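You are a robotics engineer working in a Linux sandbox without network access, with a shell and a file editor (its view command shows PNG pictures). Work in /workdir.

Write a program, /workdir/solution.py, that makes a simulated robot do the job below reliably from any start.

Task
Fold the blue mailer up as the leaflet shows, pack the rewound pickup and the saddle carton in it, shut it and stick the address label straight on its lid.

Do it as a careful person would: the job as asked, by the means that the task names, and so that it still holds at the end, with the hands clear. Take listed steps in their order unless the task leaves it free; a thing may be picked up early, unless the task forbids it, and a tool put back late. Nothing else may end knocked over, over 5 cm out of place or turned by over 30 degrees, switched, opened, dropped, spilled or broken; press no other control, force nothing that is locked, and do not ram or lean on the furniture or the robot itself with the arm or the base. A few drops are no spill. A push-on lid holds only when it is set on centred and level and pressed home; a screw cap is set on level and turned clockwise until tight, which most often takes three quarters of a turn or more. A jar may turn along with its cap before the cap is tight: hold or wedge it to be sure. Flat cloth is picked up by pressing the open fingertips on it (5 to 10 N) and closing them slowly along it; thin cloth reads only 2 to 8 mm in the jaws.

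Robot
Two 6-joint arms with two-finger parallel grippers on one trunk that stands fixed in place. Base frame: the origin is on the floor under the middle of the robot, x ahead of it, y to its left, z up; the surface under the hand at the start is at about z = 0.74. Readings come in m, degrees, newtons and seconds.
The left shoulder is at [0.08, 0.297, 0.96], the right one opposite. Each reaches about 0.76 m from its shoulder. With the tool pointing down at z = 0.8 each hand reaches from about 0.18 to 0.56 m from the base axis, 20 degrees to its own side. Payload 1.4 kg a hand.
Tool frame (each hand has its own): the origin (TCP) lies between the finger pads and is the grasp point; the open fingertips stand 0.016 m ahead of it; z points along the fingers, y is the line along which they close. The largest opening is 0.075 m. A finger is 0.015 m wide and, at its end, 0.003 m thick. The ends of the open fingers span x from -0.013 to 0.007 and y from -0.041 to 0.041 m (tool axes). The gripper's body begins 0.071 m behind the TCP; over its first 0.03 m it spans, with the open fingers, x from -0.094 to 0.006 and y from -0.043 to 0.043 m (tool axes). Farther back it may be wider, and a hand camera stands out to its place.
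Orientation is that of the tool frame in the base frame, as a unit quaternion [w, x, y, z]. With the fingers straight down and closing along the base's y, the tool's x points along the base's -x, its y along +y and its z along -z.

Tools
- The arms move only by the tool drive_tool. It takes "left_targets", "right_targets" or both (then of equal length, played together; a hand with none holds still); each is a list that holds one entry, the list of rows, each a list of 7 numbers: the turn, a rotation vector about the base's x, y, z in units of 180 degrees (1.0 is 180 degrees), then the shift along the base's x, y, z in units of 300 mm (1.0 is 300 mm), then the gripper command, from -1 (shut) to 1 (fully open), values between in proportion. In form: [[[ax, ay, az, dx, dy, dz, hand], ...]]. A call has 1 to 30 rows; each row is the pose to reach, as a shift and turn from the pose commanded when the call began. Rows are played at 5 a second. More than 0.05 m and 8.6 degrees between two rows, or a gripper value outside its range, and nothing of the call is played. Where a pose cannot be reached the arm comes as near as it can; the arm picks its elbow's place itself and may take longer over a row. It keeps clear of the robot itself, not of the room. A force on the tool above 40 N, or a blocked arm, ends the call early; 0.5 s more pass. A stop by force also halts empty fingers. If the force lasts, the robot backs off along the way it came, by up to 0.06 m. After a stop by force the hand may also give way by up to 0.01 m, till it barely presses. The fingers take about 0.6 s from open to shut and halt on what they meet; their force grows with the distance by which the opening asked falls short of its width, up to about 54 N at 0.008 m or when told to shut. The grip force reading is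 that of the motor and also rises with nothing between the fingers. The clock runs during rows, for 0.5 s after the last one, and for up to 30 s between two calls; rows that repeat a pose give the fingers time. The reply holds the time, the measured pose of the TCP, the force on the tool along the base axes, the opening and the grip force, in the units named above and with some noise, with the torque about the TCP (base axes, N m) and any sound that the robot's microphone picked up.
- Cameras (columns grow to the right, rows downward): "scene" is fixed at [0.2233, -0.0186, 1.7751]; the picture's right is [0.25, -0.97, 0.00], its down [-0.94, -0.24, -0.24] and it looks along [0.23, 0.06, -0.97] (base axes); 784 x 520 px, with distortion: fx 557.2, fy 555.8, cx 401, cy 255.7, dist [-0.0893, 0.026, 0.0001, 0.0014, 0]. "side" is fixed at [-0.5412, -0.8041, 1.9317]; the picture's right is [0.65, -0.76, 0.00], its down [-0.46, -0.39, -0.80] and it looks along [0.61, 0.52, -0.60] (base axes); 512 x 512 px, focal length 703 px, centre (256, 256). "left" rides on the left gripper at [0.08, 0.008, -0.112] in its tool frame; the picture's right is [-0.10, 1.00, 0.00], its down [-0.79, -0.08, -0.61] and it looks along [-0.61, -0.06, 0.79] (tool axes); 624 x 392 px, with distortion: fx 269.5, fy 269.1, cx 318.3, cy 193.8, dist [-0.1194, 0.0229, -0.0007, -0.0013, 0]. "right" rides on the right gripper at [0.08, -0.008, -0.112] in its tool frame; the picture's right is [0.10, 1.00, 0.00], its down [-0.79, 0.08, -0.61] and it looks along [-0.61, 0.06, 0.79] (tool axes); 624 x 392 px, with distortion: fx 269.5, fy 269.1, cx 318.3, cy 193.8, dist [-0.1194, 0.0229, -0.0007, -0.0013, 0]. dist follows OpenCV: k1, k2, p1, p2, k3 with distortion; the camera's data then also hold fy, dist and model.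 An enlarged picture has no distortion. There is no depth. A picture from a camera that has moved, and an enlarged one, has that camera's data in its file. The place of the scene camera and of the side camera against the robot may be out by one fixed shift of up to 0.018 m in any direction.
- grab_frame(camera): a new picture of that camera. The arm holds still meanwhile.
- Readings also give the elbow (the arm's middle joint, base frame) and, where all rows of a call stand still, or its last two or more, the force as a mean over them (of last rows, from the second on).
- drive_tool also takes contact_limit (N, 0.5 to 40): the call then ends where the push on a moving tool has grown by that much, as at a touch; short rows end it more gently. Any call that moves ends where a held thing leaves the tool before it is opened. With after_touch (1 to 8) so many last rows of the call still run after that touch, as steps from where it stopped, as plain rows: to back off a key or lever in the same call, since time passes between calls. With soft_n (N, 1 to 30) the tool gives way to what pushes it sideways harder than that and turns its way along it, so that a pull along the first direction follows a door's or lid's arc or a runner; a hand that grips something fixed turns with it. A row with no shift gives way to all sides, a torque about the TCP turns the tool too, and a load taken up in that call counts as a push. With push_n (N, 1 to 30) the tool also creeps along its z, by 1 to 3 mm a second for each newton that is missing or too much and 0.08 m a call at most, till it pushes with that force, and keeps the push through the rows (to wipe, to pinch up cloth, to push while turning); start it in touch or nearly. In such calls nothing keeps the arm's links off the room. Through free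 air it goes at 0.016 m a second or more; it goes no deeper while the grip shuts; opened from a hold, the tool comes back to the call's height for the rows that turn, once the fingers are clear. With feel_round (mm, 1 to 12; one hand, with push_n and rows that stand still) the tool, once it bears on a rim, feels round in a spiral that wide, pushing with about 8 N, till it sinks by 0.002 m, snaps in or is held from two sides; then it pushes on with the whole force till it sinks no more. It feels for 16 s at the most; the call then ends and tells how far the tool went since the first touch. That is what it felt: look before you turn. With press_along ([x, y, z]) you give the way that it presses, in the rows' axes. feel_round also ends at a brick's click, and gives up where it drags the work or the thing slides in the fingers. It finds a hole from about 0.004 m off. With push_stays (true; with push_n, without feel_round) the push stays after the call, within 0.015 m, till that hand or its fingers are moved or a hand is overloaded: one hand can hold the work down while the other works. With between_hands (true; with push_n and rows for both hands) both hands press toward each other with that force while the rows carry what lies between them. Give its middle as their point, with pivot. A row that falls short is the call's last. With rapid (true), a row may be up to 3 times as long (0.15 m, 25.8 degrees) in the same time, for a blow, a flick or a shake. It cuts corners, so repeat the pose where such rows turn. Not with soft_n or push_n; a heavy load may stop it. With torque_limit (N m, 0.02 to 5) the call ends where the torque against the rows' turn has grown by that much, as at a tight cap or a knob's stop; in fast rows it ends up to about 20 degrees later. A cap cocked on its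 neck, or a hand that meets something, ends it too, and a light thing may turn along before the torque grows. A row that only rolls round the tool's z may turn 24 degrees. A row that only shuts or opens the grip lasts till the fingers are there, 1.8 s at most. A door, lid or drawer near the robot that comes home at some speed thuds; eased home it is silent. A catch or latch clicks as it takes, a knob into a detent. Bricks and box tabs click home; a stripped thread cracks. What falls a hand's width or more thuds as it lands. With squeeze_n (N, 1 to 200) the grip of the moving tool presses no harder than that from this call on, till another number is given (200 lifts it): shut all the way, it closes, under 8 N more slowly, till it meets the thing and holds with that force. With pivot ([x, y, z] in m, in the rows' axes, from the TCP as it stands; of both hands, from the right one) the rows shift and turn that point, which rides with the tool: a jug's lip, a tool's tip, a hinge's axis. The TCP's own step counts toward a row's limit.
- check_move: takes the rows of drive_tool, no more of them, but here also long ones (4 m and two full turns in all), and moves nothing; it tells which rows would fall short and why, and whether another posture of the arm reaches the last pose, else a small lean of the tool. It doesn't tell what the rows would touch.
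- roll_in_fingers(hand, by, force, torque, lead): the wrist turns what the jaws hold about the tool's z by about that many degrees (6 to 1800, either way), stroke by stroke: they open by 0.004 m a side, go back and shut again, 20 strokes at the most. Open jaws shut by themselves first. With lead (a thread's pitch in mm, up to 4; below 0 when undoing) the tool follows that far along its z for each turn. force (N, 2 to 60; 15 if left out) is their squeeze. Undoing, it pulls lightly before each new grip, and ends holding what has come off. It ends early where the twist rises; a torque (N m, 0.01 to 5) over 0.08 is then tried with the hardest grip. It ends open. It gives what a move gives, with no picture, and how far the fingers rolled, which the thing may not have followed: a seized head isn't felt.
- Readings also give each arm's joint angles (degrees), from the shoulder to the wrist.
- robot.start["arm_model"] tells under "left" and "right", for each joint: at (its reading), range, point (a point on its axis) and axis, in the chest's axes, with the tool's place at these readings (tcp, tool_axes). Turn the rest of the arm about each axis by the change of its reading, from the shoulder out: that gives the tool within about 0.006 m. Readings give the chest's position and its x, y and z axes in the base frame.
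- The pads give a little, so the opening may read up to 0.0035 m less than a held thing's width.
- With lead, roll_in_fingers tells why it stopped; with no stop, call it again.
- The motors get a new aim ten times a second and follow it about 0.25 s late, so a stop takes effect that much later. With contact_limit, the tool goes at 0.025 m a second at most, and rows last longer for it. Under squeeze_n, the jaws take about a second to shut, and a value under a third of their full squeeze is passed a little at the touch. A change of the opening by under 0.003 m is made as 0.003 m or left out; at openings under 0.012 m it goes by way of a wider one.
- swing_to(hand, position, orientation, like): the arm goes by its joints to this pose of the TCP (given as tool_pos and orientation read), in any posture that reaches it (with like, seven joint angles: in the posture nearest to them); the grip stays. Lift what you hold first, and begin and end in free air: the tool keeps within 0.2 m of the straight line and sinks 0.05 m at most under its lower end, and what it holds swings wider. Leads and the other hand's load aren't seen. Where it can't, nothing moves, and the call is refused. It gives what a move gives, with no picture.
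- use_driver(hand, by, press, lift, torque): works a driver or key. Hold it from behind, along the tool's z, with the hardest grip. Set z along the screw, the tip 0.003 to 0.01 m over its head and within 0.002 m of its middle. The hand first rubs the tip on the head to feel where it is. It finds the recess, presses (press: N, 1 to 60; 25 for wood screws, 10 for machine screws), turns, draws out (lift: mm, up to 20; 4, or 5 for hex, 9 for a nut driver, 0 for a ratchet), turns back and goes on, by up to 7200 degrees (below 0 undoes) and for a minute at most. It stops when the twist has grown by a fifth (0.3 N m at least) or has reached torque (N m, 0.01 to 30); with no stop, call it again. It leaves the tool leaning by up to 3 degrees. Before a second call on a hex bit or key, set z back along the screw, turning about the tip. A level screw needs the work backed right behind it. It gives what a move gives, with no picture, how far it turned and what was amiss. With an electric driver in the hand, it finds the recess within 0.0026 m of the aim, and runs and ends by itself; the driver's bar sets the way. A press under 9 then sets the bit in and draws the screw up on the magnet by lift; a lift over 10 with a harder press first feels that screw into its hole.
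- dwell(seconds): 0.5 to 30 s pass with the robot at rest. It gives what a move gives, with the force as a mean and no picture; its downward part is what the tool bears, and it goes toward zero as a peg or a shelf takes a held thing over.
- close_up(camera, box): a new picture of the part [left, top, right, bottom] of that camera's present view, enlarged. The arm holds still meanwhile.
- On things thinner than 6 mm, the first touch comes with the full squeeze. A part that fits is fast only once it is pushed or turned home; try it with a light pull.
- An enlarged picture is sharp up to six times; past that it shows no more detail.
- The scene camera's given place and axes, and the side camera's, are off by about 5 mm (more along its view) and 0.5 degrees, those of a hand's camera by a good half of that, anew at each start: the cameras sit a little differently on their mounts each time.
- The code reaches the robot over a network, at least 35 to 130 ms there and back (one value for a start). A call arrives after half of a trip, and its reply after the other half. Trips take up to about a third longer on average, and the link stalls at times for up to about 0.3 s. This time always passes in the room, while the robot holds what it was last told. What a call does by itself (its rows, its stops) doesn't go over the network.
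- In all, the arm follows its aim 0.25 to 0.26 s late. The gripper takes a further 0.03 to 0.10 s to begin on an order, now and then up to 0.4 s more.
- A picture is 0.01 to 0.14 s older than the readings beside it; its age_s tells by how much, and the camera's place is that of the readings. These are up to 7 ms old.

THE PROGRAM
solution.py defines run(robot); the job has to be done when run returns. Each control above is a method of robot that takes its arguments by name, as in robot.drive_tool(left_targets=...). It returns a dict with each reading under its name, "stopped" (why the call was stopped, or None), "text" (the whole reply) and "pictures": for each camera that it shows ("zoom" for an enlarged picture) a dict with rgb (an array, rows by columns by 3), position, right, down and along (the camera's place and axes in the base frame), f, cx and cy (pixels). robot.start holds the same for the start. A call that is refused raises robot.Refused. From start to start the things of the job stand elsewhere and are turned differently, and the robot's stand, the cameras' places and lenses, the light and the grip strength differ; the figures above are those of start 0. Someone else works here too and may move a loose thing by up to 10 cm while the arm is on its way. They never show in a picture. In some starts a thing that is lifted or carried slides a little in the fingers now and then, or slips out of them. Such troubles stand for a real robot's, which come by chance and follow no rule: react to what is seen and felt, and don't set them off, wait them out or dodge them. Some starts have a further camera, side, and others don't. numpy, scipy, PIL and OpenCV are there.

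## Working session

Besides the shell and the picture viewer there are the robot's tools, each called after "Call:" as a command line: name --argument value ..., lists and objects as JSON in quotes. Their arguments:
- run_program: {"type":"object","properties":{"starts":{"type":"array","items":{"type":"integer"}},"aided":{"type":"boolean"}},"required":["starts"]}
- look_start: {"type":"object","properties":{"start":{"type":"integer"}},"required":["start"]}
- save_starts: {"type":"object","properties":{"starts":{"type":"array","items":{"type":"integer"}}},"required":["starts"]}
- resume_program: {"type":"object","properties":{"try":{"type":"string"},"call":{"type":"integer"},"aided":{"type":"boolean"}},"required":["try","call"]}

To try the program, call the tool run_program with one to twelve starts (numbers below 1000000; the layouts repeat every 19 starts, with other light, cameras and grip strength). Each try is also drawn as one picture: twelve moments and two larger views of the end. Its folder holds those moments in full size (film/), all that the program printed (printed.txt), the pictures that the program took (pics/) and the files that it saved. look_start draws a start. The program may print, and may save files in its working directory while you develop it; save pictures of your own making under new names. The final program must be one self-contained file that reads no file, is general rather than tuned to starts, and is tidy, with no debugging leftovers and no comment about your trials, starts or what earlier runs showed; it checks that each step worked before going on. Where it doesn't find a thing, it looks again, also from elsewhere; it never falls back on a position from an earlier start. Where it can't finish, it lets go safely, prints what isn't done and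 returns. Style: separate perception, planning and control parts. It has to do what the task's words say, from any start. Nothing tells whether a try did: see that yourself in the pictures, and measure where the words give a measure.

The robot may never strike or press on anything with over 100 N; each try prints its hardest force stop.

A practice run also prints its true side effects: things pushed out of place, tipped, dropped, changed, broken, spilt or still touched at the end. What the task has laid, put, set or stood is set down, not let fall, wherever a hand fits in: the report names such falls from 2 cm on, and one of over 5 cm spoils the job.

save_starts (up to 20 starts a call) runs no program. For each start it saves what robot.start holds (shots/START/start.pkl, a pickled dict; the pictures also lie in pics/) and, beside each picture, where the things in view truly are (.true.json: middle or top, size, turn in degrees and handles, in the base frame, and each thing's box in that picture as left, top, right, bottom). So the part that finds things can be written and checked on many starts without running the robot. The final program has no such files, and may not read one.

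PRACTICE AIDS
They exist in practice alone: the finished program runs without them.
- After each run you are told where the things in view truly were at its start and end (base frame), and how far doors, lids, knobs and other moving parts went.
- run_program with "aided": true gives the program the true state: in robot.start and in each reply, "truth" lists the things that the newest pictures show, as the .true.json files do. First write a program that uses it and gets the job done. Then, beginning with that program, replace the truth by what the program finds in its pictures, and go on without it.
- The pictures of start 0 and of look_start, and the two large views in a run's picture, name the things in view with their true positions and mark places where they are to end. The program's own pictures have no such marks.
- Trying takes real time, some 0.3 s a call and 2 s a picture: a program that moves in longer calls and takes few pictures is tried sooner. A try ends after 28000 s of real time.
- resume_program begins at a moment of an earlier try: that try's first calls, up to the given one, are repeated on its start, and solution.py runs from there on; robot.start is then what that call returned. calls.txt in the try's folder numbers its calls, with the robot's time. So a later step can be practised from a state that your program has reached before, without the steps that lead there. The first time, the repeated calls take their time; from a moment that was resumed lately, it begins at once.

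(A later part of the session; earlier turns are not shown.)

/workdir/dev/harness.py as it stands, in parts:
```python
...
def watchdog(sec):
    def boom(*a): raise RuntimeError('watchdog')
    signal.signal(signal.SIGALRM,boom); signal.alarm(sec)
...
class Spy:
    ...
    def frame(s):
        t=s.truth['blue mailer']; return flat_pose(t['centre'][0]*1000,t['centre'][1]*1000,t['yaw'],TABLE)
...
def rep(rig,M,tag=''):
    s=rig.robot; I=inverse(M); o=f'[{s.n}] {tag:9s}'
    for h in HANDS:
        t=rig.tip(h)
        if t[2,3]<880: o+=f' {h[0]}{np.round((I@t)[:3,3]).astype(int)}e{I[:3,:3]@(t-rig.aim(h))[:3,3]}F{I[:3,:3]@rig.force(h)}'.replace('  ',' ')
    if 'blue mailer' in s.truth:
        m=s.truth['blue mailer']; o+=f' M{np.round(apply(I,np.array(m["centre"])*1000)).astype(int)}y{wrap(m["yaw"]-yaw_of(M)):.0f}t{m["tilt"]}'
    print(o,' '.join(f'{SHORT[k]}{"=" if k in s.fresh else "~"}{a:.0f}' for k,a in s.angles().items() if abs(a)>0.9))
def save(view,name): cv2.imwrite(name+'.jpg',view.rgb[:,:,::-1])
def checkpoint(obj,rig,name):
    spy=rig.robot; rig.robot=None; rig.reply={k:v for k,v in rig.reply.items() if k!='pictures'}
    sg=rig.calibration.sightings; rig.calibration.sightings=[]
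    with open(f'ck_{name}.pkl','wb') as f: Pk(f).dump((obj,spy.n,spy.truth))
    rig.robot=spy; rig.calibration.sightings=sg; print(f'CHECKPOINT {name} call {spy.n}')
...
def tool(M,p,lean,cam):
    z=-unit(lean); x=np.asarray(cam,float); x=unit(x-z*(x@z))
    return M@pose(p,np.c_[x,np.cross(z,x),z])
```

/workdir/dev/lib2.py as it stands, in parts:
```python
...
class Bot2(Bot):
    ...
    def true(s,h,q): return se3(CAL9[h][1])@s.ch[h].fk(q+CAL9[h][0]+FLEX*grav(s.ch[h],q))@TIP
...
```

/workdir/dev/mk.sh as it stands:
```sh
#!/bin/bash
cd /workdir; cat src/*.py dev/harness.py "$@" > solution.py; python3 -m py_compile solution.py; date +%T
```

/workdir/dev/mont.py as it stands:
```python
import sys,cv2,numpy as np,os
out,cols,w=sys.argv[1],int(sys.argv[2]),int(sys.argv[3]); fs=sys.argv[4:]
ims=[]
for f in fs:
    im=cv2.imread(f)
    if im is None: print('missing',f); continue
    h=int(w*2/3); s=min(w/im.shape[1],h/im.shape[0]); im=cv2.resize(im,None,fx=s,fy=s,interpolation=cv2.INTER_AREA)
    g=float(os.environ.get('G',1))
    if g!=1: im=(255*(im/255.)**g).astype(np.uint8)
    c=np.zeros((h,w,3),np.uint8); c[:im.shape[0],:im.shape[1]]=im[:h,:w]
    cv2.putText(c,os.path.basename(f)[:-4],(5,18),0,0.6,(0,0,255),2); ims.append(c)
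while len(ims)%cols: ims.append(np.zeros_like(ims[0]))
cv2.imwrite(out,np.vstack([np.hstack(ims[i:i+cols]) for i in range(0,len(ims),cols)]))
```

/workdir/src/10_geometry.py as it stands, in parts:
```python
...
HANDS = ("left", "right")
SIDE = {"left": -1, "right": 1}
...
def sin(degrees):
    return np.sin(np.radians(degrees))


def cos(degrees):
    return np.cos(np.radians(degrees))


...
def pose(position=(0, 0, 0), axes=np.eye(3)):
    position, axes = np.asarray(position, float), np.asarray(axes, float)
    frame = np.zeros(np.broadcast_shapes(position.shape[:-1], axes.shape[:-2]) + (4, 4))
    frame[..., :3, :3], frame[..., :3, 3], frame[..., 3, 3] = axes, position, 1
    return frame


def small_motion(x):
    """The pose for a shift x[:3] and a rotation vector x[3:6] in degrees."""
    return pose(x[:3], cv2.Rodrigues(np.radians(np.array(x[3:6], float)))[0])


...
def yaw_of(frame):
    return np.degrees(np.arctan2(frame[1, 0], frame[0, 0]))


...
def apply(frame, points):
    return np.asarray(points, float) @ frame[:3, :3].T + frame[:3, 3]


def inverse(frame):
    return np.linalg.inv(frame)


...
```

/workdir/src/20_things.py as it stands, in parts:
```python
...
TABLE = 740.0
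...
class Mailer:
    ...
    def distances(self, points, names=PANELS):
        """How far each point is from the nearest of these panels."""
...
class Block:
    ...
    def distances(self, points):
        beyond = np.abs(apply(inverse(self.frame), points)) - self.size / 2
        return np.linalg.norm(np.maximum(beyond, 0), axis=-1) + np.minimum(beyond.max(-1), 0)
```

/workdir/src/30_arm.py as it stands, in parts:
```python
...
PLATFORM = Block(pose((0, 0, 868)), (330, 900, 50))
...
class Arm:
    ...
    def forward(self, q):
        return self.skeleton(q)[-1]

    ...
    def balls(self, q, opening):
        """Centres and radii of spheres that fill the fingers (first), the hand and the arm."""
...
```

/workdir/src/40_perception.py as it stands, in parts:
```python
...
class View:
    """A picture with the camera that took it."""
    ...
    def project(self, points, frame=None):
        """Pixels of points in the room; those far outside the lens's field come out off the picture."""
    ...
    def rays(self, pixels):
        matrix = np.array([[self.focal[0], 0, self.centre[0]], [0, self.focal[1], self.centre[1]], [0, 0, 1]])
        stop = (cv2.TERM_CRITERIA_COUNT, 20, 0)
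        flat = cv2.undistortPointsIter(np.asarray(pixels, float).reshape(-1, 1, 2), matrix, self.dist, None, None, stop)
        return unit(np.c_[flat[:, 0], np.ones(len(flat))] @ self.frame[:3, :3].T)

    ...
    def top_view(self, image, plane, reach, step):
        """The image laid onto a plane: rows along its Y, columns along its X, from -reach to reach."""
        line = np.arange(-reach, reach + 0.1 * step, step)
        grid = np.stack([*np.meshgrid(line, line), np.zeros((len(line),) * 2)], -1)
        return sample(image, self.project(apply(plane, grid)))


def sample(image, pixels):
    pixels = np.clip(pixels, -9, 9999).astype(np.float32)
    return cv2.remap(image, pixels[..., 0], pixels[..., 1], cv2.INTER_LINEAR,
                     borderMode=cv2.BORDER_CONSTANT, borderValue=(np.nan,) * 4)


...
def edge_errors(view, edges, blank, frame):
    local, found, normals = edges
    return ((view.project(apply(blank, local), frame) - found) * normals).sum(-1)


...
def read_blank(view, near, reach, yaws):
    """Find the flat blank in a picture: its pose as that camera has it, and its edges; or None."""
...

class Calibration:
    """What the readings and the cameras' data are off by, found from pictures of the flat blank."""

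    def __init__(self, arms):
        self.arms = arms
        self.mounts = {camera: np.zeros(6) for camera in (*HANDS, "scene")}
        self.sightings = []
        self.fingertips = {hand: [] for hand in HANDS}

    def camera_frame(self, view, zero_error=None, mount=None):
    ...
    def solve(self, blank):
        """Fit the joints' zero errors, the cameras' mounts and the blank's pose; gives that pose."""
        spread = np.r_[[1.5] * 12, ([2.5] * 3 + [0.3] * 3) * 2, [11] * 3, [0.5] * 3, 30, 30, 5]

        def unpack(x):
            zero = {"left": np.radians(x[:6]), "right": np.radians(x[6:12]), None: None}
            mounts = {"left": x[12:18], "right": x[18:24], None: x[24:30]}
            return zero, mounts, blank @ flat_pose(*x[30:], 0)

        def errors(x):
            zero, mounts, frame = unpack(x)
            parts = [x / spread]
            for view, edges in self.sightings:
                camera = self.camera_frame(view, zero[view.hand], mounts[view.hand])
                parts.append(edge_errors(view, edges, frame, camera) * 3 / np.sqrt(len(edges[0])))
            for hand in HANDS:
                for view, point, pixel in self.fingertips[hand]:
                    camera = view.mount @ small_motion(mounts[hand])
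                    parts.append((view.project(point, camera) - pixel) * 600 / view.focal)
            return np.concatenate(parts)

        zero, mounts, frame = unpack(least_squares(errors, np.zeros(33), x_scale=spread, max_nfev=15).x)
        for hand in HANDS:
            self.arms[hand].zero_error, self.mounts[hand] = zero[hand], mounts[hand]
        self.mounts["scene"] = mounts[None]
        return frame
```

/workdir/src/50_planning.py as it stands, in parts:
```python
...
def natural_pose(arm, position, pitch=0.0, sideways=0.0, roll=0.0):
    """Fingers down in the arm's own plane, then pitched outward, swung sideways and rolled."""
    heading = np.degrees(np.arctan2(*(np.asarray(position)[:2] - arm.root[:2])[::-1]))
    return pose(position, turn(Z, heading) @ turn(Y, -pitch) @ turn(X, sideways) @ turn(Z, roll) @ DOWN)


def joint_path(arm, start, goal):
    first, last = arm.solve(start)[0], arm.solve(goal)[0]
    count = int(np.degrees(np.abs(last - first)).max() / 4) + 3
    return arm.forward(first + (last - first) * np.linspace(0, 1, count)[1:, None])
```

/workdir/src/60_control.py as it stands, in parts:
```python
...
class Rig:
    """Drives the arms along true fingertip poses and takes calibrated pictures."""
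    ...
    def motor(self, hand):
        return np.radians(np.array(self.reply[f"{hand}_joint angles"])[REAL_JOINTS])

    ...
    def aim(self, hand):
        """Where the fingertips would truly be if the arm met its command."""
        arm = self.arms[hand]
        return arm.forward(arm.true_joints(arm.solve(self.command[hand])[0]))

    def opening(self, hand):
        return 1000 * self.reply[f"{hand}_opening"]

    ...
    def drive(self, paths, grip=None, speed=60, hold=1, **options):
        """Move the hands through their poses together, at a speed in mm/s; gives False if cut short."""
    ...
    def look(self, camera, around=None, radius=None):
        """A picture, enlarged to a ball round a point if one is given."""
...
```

View /workdir/start0/pics/000_scene.png

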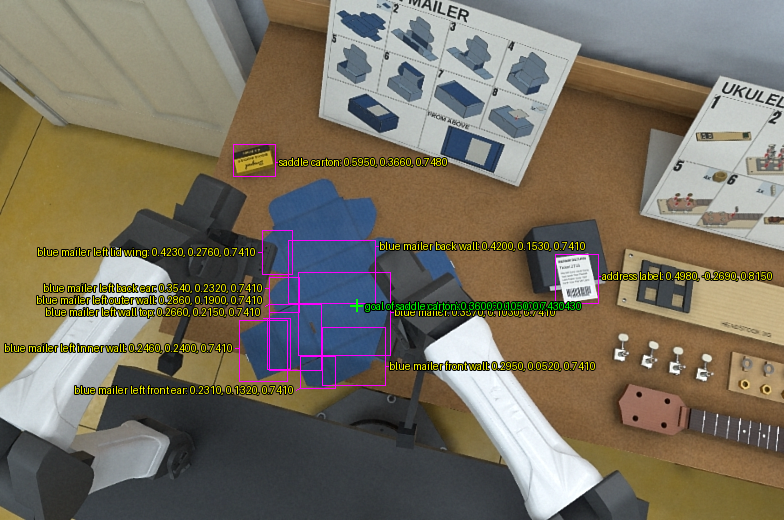

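View /workdir/start0/pics/000_side.png

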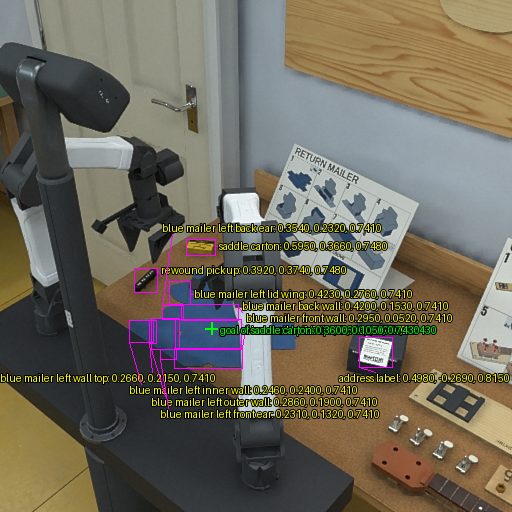

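```bash
cd /workdir; ls runs runs/008_start12 runs/008_start12/* | head -70; cat runs/008_start12/printed.txt | cut -c1-220; ls pics | head; cat shots/0/*scene*.true.json | head -c 3000
```

```text
runs/008_start12/calls.txt
runs/008_start12/ck_cal.pkl
runs/008_start12/film.png
runs/008_start12/h0.jpg
runs/008_start12/h10.jpg
runs/008_start12/h25.jpg
runs/008_start12/h45.jpg
runs/008_start12/hp120.jpg
runs/008_start12/hp150.jpg
runs/008_start12/hp60.jpg
runs/008_start12/hp90.jpg
runs/008_start12/hr120.jpg
runs/008_start12/hr150.jpg
runs/008_start12/hr60.jpg
runs/008_start12/hr90.jpg
runs/008_start12/printed.txt
runs/008_start12/s1.jpg
runs/008_start12/solution.py

runs:
002_start12
003_start6
004_start15
004_start6
004_start9
005_start9
006_start9
007_start15
008_start12

runs/008_start12:
calls.txt
ck_cal.pkl
film
film.png
h0.jpg
h10.jpg
h25.jpg
h45.jpg
hp120.jpg
hp150.jpg
hp60.jpg
hp90.jpg
hr120.jpg
hr150.jpg
hr60.jpg
hr90.jpg
pics
printed.txt
s1.jpg
solution.py

runs/008_start12/film:
00_0s.png
01_3s.png
02_20s.png
03_27s.png
04_39s.png
05_48s.png
06_59s.png
07_65s.png
08_78s.png
09_84s.png
10_123s.png
11_123s.png

runs/008_start12/pics:
000_left.json
000_left.png
000_right.json
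skip
skip
skip
cal 0.259296178817749 [(235, 0.5), (150, 0.5), (135, 0.5), (116, 0.5), (165, 0.4), (105, 0.3), (176, 0.6), (156, 0.4), (184, 0.7), (133, 0.4)]
{'left': array([ 1.6, -1.4, -0.3, -3.3,  0.3,  2.4]), 'right': array([-2.7, -0.9,  1.1, -0.5, -1.2,  0.4])} {'left': array([-0.5, -0.3, -3.3,  0.1,  0.1, -0. ]), 'right': array([ 3.1,  1.7, -9.2, -0.1,  0.2,  0. ]), 'sce
CHECKPOINT cal call 23
[25] hover     l[ -44 -121  22]e[0.5 0.6 1.9]F[-0.1 -0.1 1.2] r[45 22 22]e[0.1 2.2 2. ]F[-0.5 -0.1 2.1] M[ -7 -10   1]y2t0 
[26] pin4      l[ -44 -121  22]e[0.4 0.6 1.8]F[ 1.3 0.2 -0.2] r[45 22 6]e[-0.2 1.8 1.8]F[0. 0.2 0.3] M[ -7 -10   1]y2t0 
[27] pin0      l[ -44 -121  22]e[0.4 0.6 1.8]F[0.8 0.9 1.8] r[45 22 4]e[0.3 1.8 3.6]F[ 1.4 -0.7 2.5] M[ -7 -10   1]y2t0 
[28] pin-4     l[ -44 -121  22]e[0.4 0.6 1.8]F[ 0.7 -0.  1.2] r[43 21 4]e[-1.8 1.5 7.6]F[ 0.4 -0.  4.1] M[ -8 -10   1]y2t0 
[29] pin-8     l[ -45 -121  22]e[0.3 0.6 1.8]F[-0.6 -0.6 1.2] r[42 21 3]e[-3.3 1.3 11.2]F[ 2. -0.4 5.6] M[-11 -10   1]y2t0 
[30] dn4       l[ -44 -120  6]e[0.6 1.5 2. ]F[0.2 0.2 2.6] r[42 21 3]e[-3.3 1.3 11.2]F[ 1.9 -0.5 5.6] M[-11 -10   1]y2t0 
[31] dn0       l[ -44 -120  4]e[1. 1.4 4.2]F[ 0.2 -1.2 3.9] r[42 21 3]e[-3.4 1.4 11.2]F[ 2. -0.6 6.7] M[-11 -10   1]y2t0 
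[32] dn-2      l[ -44 -120  4]e[1. 1.4 6.1]F[-0.3 -1.8 5. ] r[42 21 3]e[-3.5 1.4 11.2]F[ 1.6 -0.7 5.2] M[-11 -10   1]y2t0 
[33] y-113     l[ -44 -120  4]e[ 0.5 -7.  5.4]F[ 1. -4.6 5.7] r[42 21 3]e[-3.5 1.4 11.2]F[ 1.9 -1.2 5.9] M[-11 -10   1]y2t0 
[34] y-109     l[ -44 -120  4]e[ 0.7 -10.8  5.4]F[-0.5 -3.6 6.7] r[42 21 3]e[-3.5 1.4 11.2]F[ 1.4 -0.  5.7] M[-11 -10   1]y2t0 
[35] y-105     l[ -44 -119  4]e[ 0.6 -14.5  5.1]F[ 0.5 -5.2 7.3] r[42 21 3]e[-3.5 1.4 11.2]F[1.3 0.1 5.7] M[-11 -10   1]y2t0 
[38] arc10     l[ -45 -110  7]e[-0.6 -6.3 -1.8]F[-0.5 -0.1 0. ] r[41 21 3]e[-3.6 1.3 11.2]F[ 1.4 -0.  6.3] M[-11 -10   1]y2t0 
[40] arc25     l[ -43 -103  18]e[ 1.5 -3.2 -3.3]F[ 0.6 -0.4 -1.4] r[41 21 3]e[-3.6 1.3 11.2]F[ 1.6 -0.8 5.8] M[-11 -10   1]y2t0 
[42] arc45     l[-44 -91 34]e[ 0.6 -1.8 -2.6]F[ 0.3 -0.2 -1.1] r[41 21 3]e[-3.6 1.3 11.2]F[ 1.3 -1.2 6.2] M[-11 -10   1]y2t0 
[44] push60    l[-44 -78 43]e[ 1.2 -0.2 1.5]F[-0.8 -1.7 0. ] r[41 21 3]e[-3.6 1.3 11.2]F[ 2.3 -0.4 5.2] M[-11 -10   1]y2t0 
[46] back15    l[-44 -96 14]e[1. 2.6 2.7]F[-0.5 0.2 1. ] r[41 21 3]e[-3.7 1.3 11.2]F[1.8 0.4 5.1] M[-11 -10   1]y2t0 
[48] push90    l[-45 -55 50]e[-0.4 -1.  1.1]F[-0.3 -0.6 1.7] r[41 21 3]e[-3.7 1.3 11.2]F[ 1.2 -0.2 5.6] M[-11 -10   1]y2t0 
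[50] back45    l[-46 -87 32]e[-1. -0.2 -1.4]F[ 0.7 1.7 -0.1] r[41 21 3]e[-3.7 1.3 11.2]F[ 1.7 -0.7 6.6] M[-11 -10   1]y2t0 
[52] push120   l[-45 -30 45]e[-0.4 -0.6 0.1]F[-0.7 -1.7 0.5] r[41 21 3]e[-3.7 1.3 11.2]F[ 2.5 -0.3 5.6] M[-11 -10   1]y2t0 
[54] back75    l[-46 -65 46]e[-1.  1.2 -0.6]F[ 0.6 2. -0.3] r[41 21 3]e[-3.8 1.3 11.2]F[ 1.6 -0.3 5.3] M[-11 -10   1]y2t0 
[56] push150   l[-45 -12 29]e[-0.1 -0.8 0.6]F[-0.3 -2.8 1.2] r[41 21 3]e[-3.8 1.3 11.2]F[ 2. -0.1 6.2] M[-11 -10   1]y2t0 
[58] back105   l[-45 -41 46]e[-0.4 0.5 -2.1]F[0.7 2.6 0.1] r[41 21 3]e[-3.8 1.2 11.3]F[ 1.2 -0.1 5.4] M[-11 -10   1]y2t0 
[59] away      l[-46 -92 26]e[-1. -0.1 -0. ]F[-2.5 -2.6 0.6] r[41 21 3]e[-3.8 1.2 11.3]F[ 2.4 -0.1 6.1] M[-11 -10   1]y2t0 
[60] wait      l[-46 -92 27]e[-0.8 0.1 0.1]F[-0.7 -0.3 0.1] r[41 21 3]e[-3.9 1.2 11.2]F[ 1.8 -0.2 4.6] M[-11 -10   1]y2t0 
[61] wait      l[-45 -92 27]e[-0.5 -0.  0.2]F[-0.2 0.8 -0.7] r[41 21 3]e[-3.9 1. 11.2]F[ 1.2 -0.3 5.1] M[-11 -10   1]y2t0 cat: 'shots/0/*scene*.true.json': No such file or directory
```

```bash
cd /workdir; ls shots/0 shots/0/pics; python3 - <<'E'
import pickle,cv2,numpy as np
ims=[]
for s in (0,3,7,12):
    st=pickle.load(open(f'shots/{s}/start.pkl','rb'))
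    for h in ('left','right'):
        p=st['pictures'][h]; im=np.asarray(p['rgb'])[:,:,::-1]
        ims.append(cv2.resize(im[150:392,150:490],None,fx=1.2,fy=1.2))
cv2.imwrite('/tmp/a.png',np.vstack([np.hstack(ims[i:i+4]) for i in (0,4)]))
E
G=0.7 python3 dev/mont.py /tmp/b.png 2 624 runs/008_start12/h0.jpg runs/008_start12/h10.jpg
```

```text
shots/0:
pics
start.pkl

shots/0/pics:
000_left.json
000_left.png
000_left.true.json
000_right.json
000_right.png
000_right.true.json
000_scene.json
000_scene.png
000_scene.true.json
000_side.json
000_side.png
000_side.true.json
```

View /tmp/a.png

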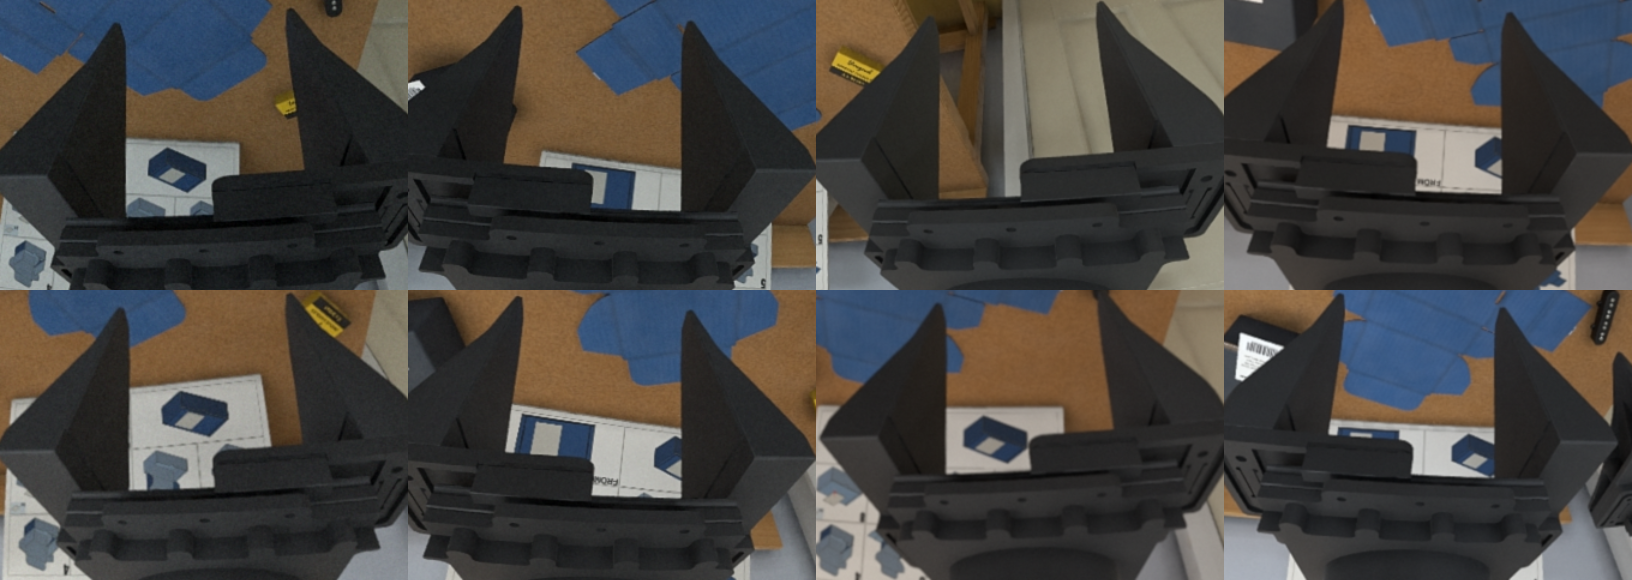

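View /tmp/b.png

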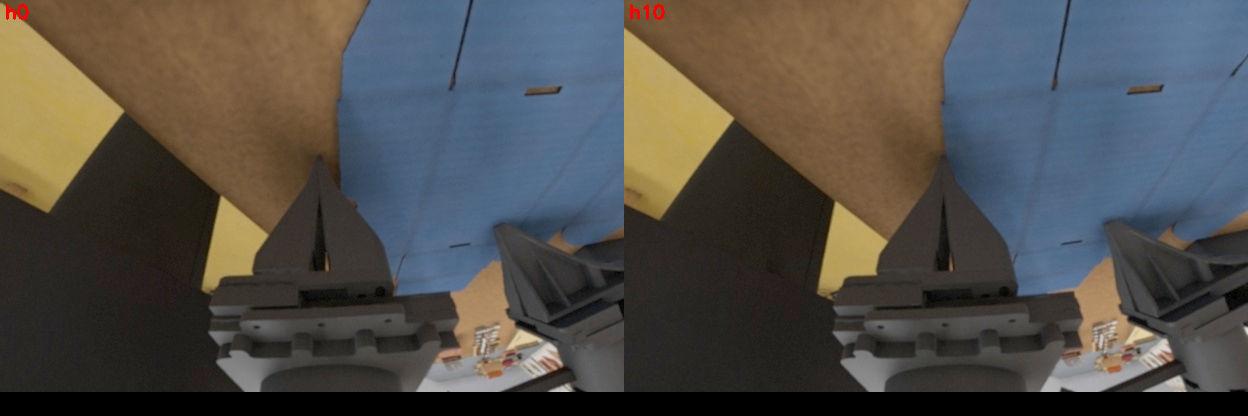

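```bash
cd /workdir; cat > /tmp/t.py <<'E'
exec(''.join(open(f'/workdir/src/{n}').read() for n in sorted(__import__('os').listdir('/workdir/src'))))
import pickle
np.set_printoptions(precision=1,suppress=True,linewidth=200)
class R: pass
res={h:[] for h in HANDS}
for s in range(19):
    r=R(); r.start=pickle.load(open(f'shots/{s}/start.pkl','rb')); rig=Rig(r)
    for h in HANDS:
        v=rig.lenses[h]; m=rig.mounts[h]; out=[]
        for sg in (-1,1):
            px=v.project(np.array([[6,sg*39,0.],[3,sg*43,-25]]),m)
            g=cv2.resize(v.smooth,None,fx=4,fy=4,interpolation=cv2.INTER_CUBIC)
            p=((px+.5)*4).astype(int); col=np.median(g[p[1,1]-6:p[1,1]+6,p[1,0]-6:p[1,0]+6].reshape(-1,3),0)
            x0,y0=p[0]-(80,80); sub=g[y0:y0+240,x0:x0+160]
            bg=np.median(sub[:25].reshape(-1,3),0); d=bg-col
            t=((sub-col)@d)/(d@d)
            n,lab=cv2.connectedComponents((t<0.5).astype(np.uint8))
            k=lab[min(239,p[1,1]-y0),np.clip(p[1,0]-x0,0,159)]
            ys,xs=np.nonzero(lab==k); top=ys.min()
            ok=k>0 and top>10 and np.linalg.norm(d)>50 and np.std(sub[:25].reshape(-1,3),0).max()<12
            a=(np.array([xs[ys<top+6].mean()+x0,top+y0])+.5)/4-.5
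            v.frame=m; ray=v.rays([a])[0]; P=m[:3,3]+ray*(0-m[2,3])/ray[2]
            out.append(P[:2] if ok else np.full(2,np.nan))
        res[h].append(np.r_[out[0],out[1],m[:3,3],v.focal[0],rig.opening(h)])
for h in HANDS:
    a=np.array(res[h]); print(h); print(a); print(np.nanmean(a,0),np.nanstd(a,0))
E
python3 /tmp/t.py
```

```text
left
[[   3.9  -40.1    3.8   41.    80.7    7.8 -127.5  269.5   75. ]
 [   4.7  -38.9    4.9   40.7   79.8    8.2 -127.4  269.5   75. ]
 [   6.1  -40.8   10.4   38.1   80.     7.3 -127.1  269.5   75. ]
 [   nan    nan    6.9   38.6   79.8    8.3 -127.3  269.5   74.9]
 [   5.5  -40.6    5.2   40.1   80.1    8.6 -127.5  269.5   75. ]
 [   6.6  -38.7    6.8   39.    79.6    7.4 -127.1  269.5   74.9]
 [   4.8  -40.1    5.1   37.6   80.1    8.5 -127.3  269.5   75. ]
 [   4.8  -36.8    5.    41.4   79.2    8.8 -127.7  269.5   74.9]
 [   6.1  -41.3    nan    nan   79.1    7.8 -127.2  269.5   75. ]
 [   nan    nan    6.7   40.8   80.6    8.3 -127.4  269.5   75. ]
 [   8.   -39.1    nan    nan   79.7    7.4 -127.2  269.5   75. ]
 [   3.2  -40.7    nan    nan   79.3    8.3 -127.3  269.5   74.9]
 [   8.3  -36.5    nan    nan   80.2    7.6 -127.5  269.5   75. ]
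 [   7.3  -41.6    7.8   36.7   80.6    7.5 -127.3  269.5   75. ]
 [   5.   -39.     5.3   42.9   80.     8.2 -127.3  269.5   75. ]
 [   6.8  -43.9    nan    nan   79.4    7.3 -127.4  269.5   75. ]
 [   nan    nan    nan    nan   81.     7.7 -127.2  269.5   75. ]
 [   nan    nan    0.7   40.9   79.2    8.2 -127.2  269.5   74.9]
 [   5.   -39.6    5.    38.2   80.2    8.7 -127.2  269.5   75. ]]
[   5.7  -39.8    5.7   39.7   79.9    8.  -127.3  269.5   75. ] [1.4 1.8 2.2 1.7 0.5 0.5 0.2 0.  0. ]
right
[[   5.   -43.4    4.5   37.    80.8   -8.5 -128.   269.5   75. ]
 [   nan    nan    4.2   42.    80.5   -6.7 -127.7  269.5   75. ]
 [   nan    nan    2.7   38.7   78.1   -8.1 -127.3  269.5   75. ]
 [   nan    nan    9.    38.9   80.6   -6.8 -127.7  269.5   74.9]
 [   nan    nan    6.6   41.9   81.    -7.1 -128.1  269.5   75. ]
 [   4.9  -39.2    5.2   38.9   78.7   -7.9 -127.6  269.5   74.9]
 [   nan    nan    5.5   38.7   80.9   -7.1 -128.1  269.5   75. ]
 [   3.5  -41.1    3.8   38.7   80.    -6.7 -128.   269.5   74.9]
 [   nan    nan    2.2   42.5   79.2   -6.6 -127.8  269.5   75. ]
 [   7.   -40.1    6.6   39.3   81.2   -7.7 -127.8  269.5   75. ]
 [   nan    nan    3.1   42.    78.5   -8.  -127.8  269.5   75. ]
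 [   nan    nan    8.8   41.8   79.9   -6.9 -127.8  269.5   74.9]
 [   nan    nan    6.    33.9   79.7   -8.6 -127.   269.5   75. ]
 [   6.2  -40.3    6.1   41.1   80.7   -8.2 -128.3  269.5   75. ]
 [   nan    nan    6.8   41.2   80.5   -6.9 -127.7  269.5   75. ]
 [   nan    nan    4.6   37.7   78.9   -7.7 -127.9  269.5   75. ]
 [   nan    nan    4.8   39.4   80.8   -8.7 -128.   269.5   75. ]
 [   7.6  -39.5    7.3   41.1   79.9   -6.8 -127.8  269.5   74.9]
 [  10.5  -46.7    5.6   39.2   81.3   -6.8 -128.2  269.5   75. ]]
[   6.4  -41.5    5.4   39.7   80.1   -7.5 -127.8  269.5   75. ] [2.1 2.5 1.8 2.1 1.  0.7 0.3 0.  0. ]
```

```bash
cd /workdir; cat > /tmp/t.py <<'E'
exec(''.join(open(f'/workdir/src/{n}').read() for n in sorted(__import__('os').listdir('/workdir/src'))))
import pickle
np.set_printoptions(precision=2,suppress=True,linewidth=200)
class R: pass
A={h:[] for h in HANDS};B={h:[] for h in HANDS};C={h:[] for h in HANDS}
for s in range(19):
    r=R(); r.start=pickle.load(open(f'shots/{s}/start.pkl','rb')); rig=Rig(r)
    for h in HANDS:
        v=rig.lenses[h]
        f=lambda m: np.r_[m[:3,3],np.degrees(Rotation.from_matrix(m[:3,:3]).as_rotvec())]
        A[h].append(f(rig.mounts[h])); B[h].append(f(inverse(rig.arms[h].forward(rig.motor(h)))@v.given))
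for h in HANDS:
    print(h,np.mean(A[h],0),np.std(A[h],0)); print(h,np.mean(B[h],0),np.std(B[h],0))
print({k:v for k,v in r.start.items() if k not in ('pictures','arm_model','text')})
print({k:v for k,v in r.start['pictures']['left'].items() if k!='rgb'})
L=pickle.load(open('runs/004_start9/log.pkl','rb')); print(type(L),len(L)); x=L[5] if isinstance(L,list) else L
print(type(x), x.keys() if isinstance(x,dict) else [type(y) for y in x])
E
python3 /tmp/t.py
```

```text
left [  79.93    7.99 -127.31  -28.45  -31.36   91.77] [0.54 0.48 0.15 0.07 0.07 0.06]
left [  80.      8.04 -127.25  -28.46  -31.36   91.77] [0.59 0.39 0.2  0.06 0.07 0.06]
right [  80.06   -7.46 -127.82  -30.55  -27.74   81.11] [0.95 0.71 0.3  0.06 0.06 0.05]
right [  80.03   -7.52 -127.8   -30.57  -27.73   81.09] [0.92 0.8  0.4  0.08 0.07 0.05]
{'stopped': None, 'time': 0.0, 'left_tool_pos': [0.3183, 0.103, 0.9551], 'left_orientation': [0.001, 0.0, 1.0, 0.004], 'left_wrist_force': [-0.9, -0.8, -1.0], 'left_wrist_torque': [0.02, -0.01, 0.01], 'left_opening': 0.075, 'left_grasp_force': 0.0, 'left_joint angles': [33.2, 19.8, 0.0, 86.8, 73.5, 90.4, 33.2], 'left_elbow': [0.1521, 0.24, 1.208], 'right_tool_pos': [0.3049, -0.1358, 0.9556], 'right_orientation': [-0.001, 0.0, 1.0, 0.003], 'right_wrist_force': [0.6, -0.2, -0.7], 'right_wrist_torque': [0.03, -0.01, 0.0], 'right_opening': 0.075, 'right_grasp_force': 0.0, 'right_joint angles': [29.5, 13.3, 0.0, 95.3, 71.4, 89.7, 29.5], 'right_elbow': [0.1298, -0.26, 1.2169], 'chest position': [0.0001, -0.0002, 0.9602], 'chest axes': [[1.0, 0.0, 0.0], [0.0, 1.0, 0.0], [0.0, 0.0, 1.0]]}
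{'position': array([0.24, 0.11, 1.07]), 'right': array([0.1 , 1.  , 0.01]), 'down': array([ 0.79, -0.08,  0.61]), 'along': array([ 0.61, -0.05, -0.79]), 'f': 269.5, 'cx': 318.3, 'cy': 193.8, 'fy': 269.1, 'dist': array([-0.12,  0.02, -0.  , -0.  ,  0.  ]), 'model': 'radial', 'age_s': 0.026}
<class 'list'> 137
<class 'dict'> dict_keys(['cmd', 'r'])
```

```bash
cd /workdir; python3 - <<'E'
import json,glob,collections
names=collections.Counter()
for s in range(19):
    for f in glob.glob(f'shots/{s}/pics/*.true.json'):
        d=json.load(open(f)); d=d if isinstance(d,list) else d.get('things',d)
        for t in d: names[t['name']]+=1
print(names)
print(json.dumps(d[:3])[:1200])
E
cat > /tmp/t.py <<'E'
exec(''.join(open(f'/workdir/src/{n}').read() for n in sorted(__import__('os').listdir('/workdir/src'))))
import pickle,json,glob
ims=[]
for s in range(19):
    st=pickle.load(open(f'shots/{s}/start.pkl','rb')); v=View(st['pictures']['scene'])
    im=np.nan_to_num(v.top_view(v.rgb.astype(np.float32),pose((430,0,TABLE),np.array([[0,-1,0],[-1,0,0],[0,0,-1.]])),500,2.5))
    im=(255*(im/255)**0.75).astype(np.uint8)[50:330,:,::-1].copy(); cv2.putText(im,str(s),(5,25),0,1,(0,0,255),2); ims.append(im)
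ims.append(ims[0]*0)
cv2.imwrite('/tmp/a.png',np.vstack([np.hstack(ims[i:i+4]) for i in range(0,20,4)]))
E
python3 /tmp/t.py
```

```text
Counter({'blue mailer': 76, 'rewound pickup': 76, 'blue mailer inside': 76, 'saddle carton': 76, 'address label': 76, 'blue mailer right outer wall': 76, 'blue mailer right wall top': 68, 'blue mailer left wall top': 64, 'blue mailer left outer wall': 64, 'blue mailer right inner wall': 64, 'blue mailer left inner wall': 60, 'blue mailer right front ear': 60, 'blue mailer back wall': 60, 'blue mailer left back ear': 56, 'blue mailer right back ear': 56, 'blue mailer front wall': 48, 'blue mailer left front ear': 44, 'blue mailer right lid wing': 40, 'blue mailer left lid wing': 28, 'blue mailer lid': 28, 'label feeder': 12, 'blue mailer tuck flap': 8})
[{"name": "blue mailer", "centre": [0.257, -0.076, 0.741], "size": [0.166, 0.103, 0.003], "yaw": -87.0, "tilt": 0, "foot_top_z": [0.74, 0.743], "box": [52, -25, 242, 102]}, {"name": "rewound pickup", "centre": [0.213, 0.219, 0.748], "size": [0.092, 0.019, 0.016], "yaw": -90.0, "tilt": 0, "foot_top_z": [0.74, 0.756]}, {"name": "blue mailer inside", "top": [0.261, -0.076, 0.743], "size": [0.122, 0.076], "yaw": -87.0}]
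```

View /tmp/a.png

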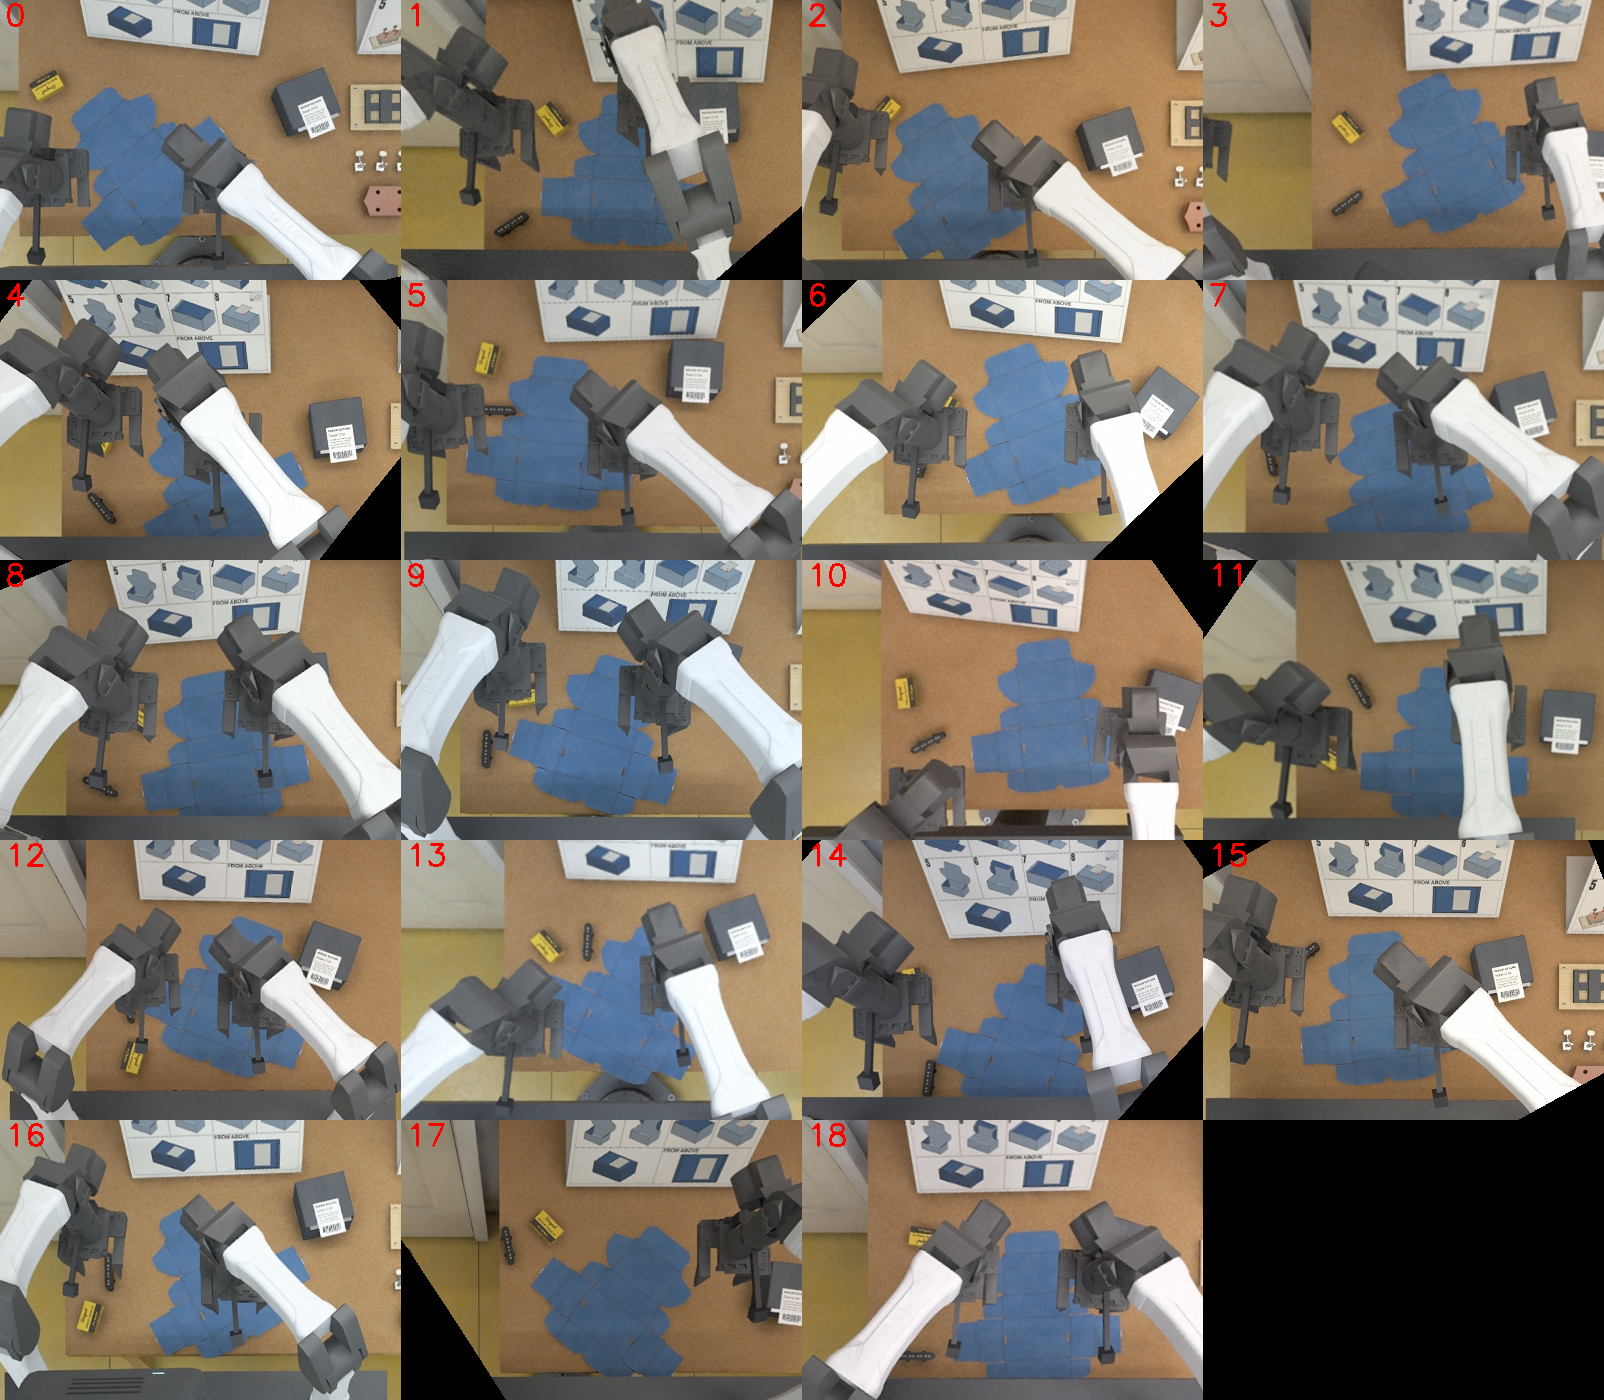

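```bash
cd /workdir; python3 - <<'E'
p='src/40_perception.py'; s=open(p).read()
s=s.replace('''class Calibration:''','''def open_fingertips(view):
    """The apexes of the open fingers in their hand's picture: (point in the hand's frame, pixel) of those seen."""
    found = []
    for side in (-1, 1):
        apex = np.array([5.6, side * 39.7, 0])
        top, inside = view.project([apex, (3, side * 43, -25)], view.mount)
        offsets = np.stack(np.meshgrid(np.arange(-20, 20, 0.25), np.arange(-20, 45, 0.25)), -1)
        patch = sample(view.smooth, top + offsets)
        column, row = np.clip(4 * (inside - top + 20), 6, (153, 253)).astype(int)
        finger = np.median(patch[row - 6:row + 6, column - 6:column + 6], (0, 1))
        behind = np.median(patch[:25], (0, 1)) - finger
        if np.linalg.norm(behind) < 40 or patch[:25].std((0, 1)).max() > 12:
            continue
        labels = cv2.connectedComponents(((patch - finger) @ behind < 0.5 * behind @ behind).astype(np.uint8))[1]
        rows, columns = np.nonzero(labels == labels[row, column])
        if labels[row, column] and rows.min() > 25:
            found.append((apex, top + np.array([columns[rows < rows.min() + 6].mean(), rows.min()]) / 4 - 20))
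    return found


class Calibration:''')
s=s.replace('''                for view, point, pixel in self.fingertips[hand]:
                    camera = view.mount @ small_motion(mounts[hand])
                    parts.append((view.project(point, camera) - pixel) * 600 / view.focal)''','''                for view, point, pixel in self.fingertips[hand]:
                    camera = view.mount @ small_motion(mounts[hand])
                    parts.append(view.project(point, camera) - pixel)''')
s=s.replace('least_squares(errors, np.zeros(33), x_scale=spread, max_nfev=15).x','least_squares(errors, np.zeros(33), x_scale=spread, loss="soft_l1", max_nfev=20).x')
open(p,'w').write(s)
E
cat > dev/cal.py <<'E'
CALIBRATION_POSES = [(0, 0, 0, 0, 170), (25, 30, 80, -30, 110), (-20, -30, 70, 30, 120), (30, -25, -20, 0, 100),
                     (-15, 30, -70, 20, 120), (20, 0, -100, -20, 130), (-25, 0, 20, 40, 90), (35, 10, 110, 0, 90)]
def park(rig,hand): return natural_pose(rig.arms[hand],(300,-SIDE[hand]*430,1000))
def travel(rig,goals,**kw):
    return rig.drive({h:joint_path(rig.arms[h],rig.aim(h),g) for h,g in goals.items()},speed=200,**kw)
def calibrate(rig):
    travel(rig,{h:park(rig,h) for h in HANDS})
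    v=rig.look('scene'); blank,edges=read_blank(v,(330,0),240,np.arange(-150,-29,3)); cal=rig.calibration
    v=rig.look('scene',apply(blank,(0,60,0)),260); blank,edges=read_blank(v,blank[:2,3],9,[yaw_of(blank)]); cal.sightings.append((v,edges))
    for h in HANDS:
        arm=rig.arms[h]
        for pitch,side,roll,x,z in CALIBRATION_POSES:
            for k in np.arange(1,0,-0.1):
                p=apply(blank,(x,30,z)); p[0]=max(p[0],300)
                T=natural_pose(arm,p,k*pitch,k*side*SIDE[h],k*roll*SIDE[h]); q,slack=arm.solve(T); c,r=arm.balls(q,75)
                if slack>4 and (PLATFORM.distances(c)-r)[:-19].min()>15 and (c[:,2]-r).min()>TABLE+60: break
            else: print('skip'); continue
            travel(rig,{h:T},hold=2); v=rig.look(h)
            cal.fingertips[h]+=[(v,*f) for f in open_fingertips(v)]
            got=read_blank(v,blank[:2,3],45,yaw_of(blank)+np.arange(-8,9,2))
            if got is None: print('none'); continue
            cal.sightings.append((v,got[1]))
        travel(rig,{h:park(rig,h)})
    t=time.time(); blank=cal.solve(blank)
    print('cal',time.time()-t,[ (len(e[0]),round(float(np.std(edge_errors(v,e,blank,cal.camera_frame(v)))),1)) for v,e in cal.sightings])
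    for h in HANDS:
        print(h,np.degrees(rig.arms[h].zero_error),cal.mounts[h],np.array([v.project(p,v.mount@small_motion(cal.mounts[h]))-px for v,p,px in cal.fingertips[h]]).ravel())
        cal.fingertips[h]=[]
    print(cal.mounts['scene'],blank[:2,3],yaw_of(blank),'truth',(inverse(blank)@rig.robot.frame())[:2,3],yaw_of(inverse(blank)@rig.robot.frame()))
    return blank
E
cat > dev/e7.py <<'E'
def run(robot):
    watchdog(500)
    rig=Rig(Spy(robot)); M=calibrate(rig); 
    pin=lambda z: tool(M,[45,20,z],[0.4,0.25,1],[0,-1,0])
    lf=lambda y,z: tool(M,[-45,y,z],[-0.2,-0.1,1],[-1,0,0])
    travel(rig,{'left':lf(-116,150),'right':pin(150)},grip=dict.fromkeys(HANDS,0))
    rig.drive({'left':lf(-116,20),'right':pin(20)}); rep(rig,M,'hover')
    for z in (4,0,-4,-7):
        rig.drive({'right':pin(z)},speed=25); rep(rig,M,f'pin{z}')
    for z in (4,1,-2,-4,0):
        rig.drive({'left':lf(-116,z)},speed=25); rep(rig,M,f'dn{z}')
    checkpoint((rig,M),rig,'a')
    for y in (-111,-107,-104):
        rig.drive({'left':lf(y,0)},speed=25); rep(rig,M,f'y{y}')
    save(rig.look('left'),'h0')
    ar=lambda a,r: lf(-51.5-r*cos(a),0+r*sin(a))
    for a0,a1 in ((0,10),(10,25),(25,45)):
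        rig.drive({'left':[ar(a,51) for a in np.linspace(a0,a1,5)]},speed=25); save(rig.look('left'),f'h{a1}'); rep(rig,M,f'arc{a1}')
    def face(a,r=48,o=3): return lf(-51.5-r*cos(a)-o*sin(a),1.3+r*sin(a)-o*cos(a))
    cur=45
    for top in (60,90,120,150):
        rig.drive({'left':[face(a) for a in np.arange(cur,top+1,5)]},speed=40); save(rig.look('left'),f'hp{top}'); rep(rig,M,f'push{top}')
        cur=top-45
        rig.drive({'left':[face(a) for a in np.arange(top,cur-1,-5)]},speed=40); save(rig.look('left'),f'hr{top}'); rep(rig,M,f'back{cur}')
    rig.drive({'left':[face(a) for a in np.arange(cur,30,-5)]},speed=40); rep(rig,M,'away')
    for s in (5,30):
        rig.reply=rig.robot.dwell(seconds=s); rig.look('left'); rep(rig,M,'wait')
E
dev/mk.sh dev/cal.py dev/e7.py
```

```text
20:10:00
```

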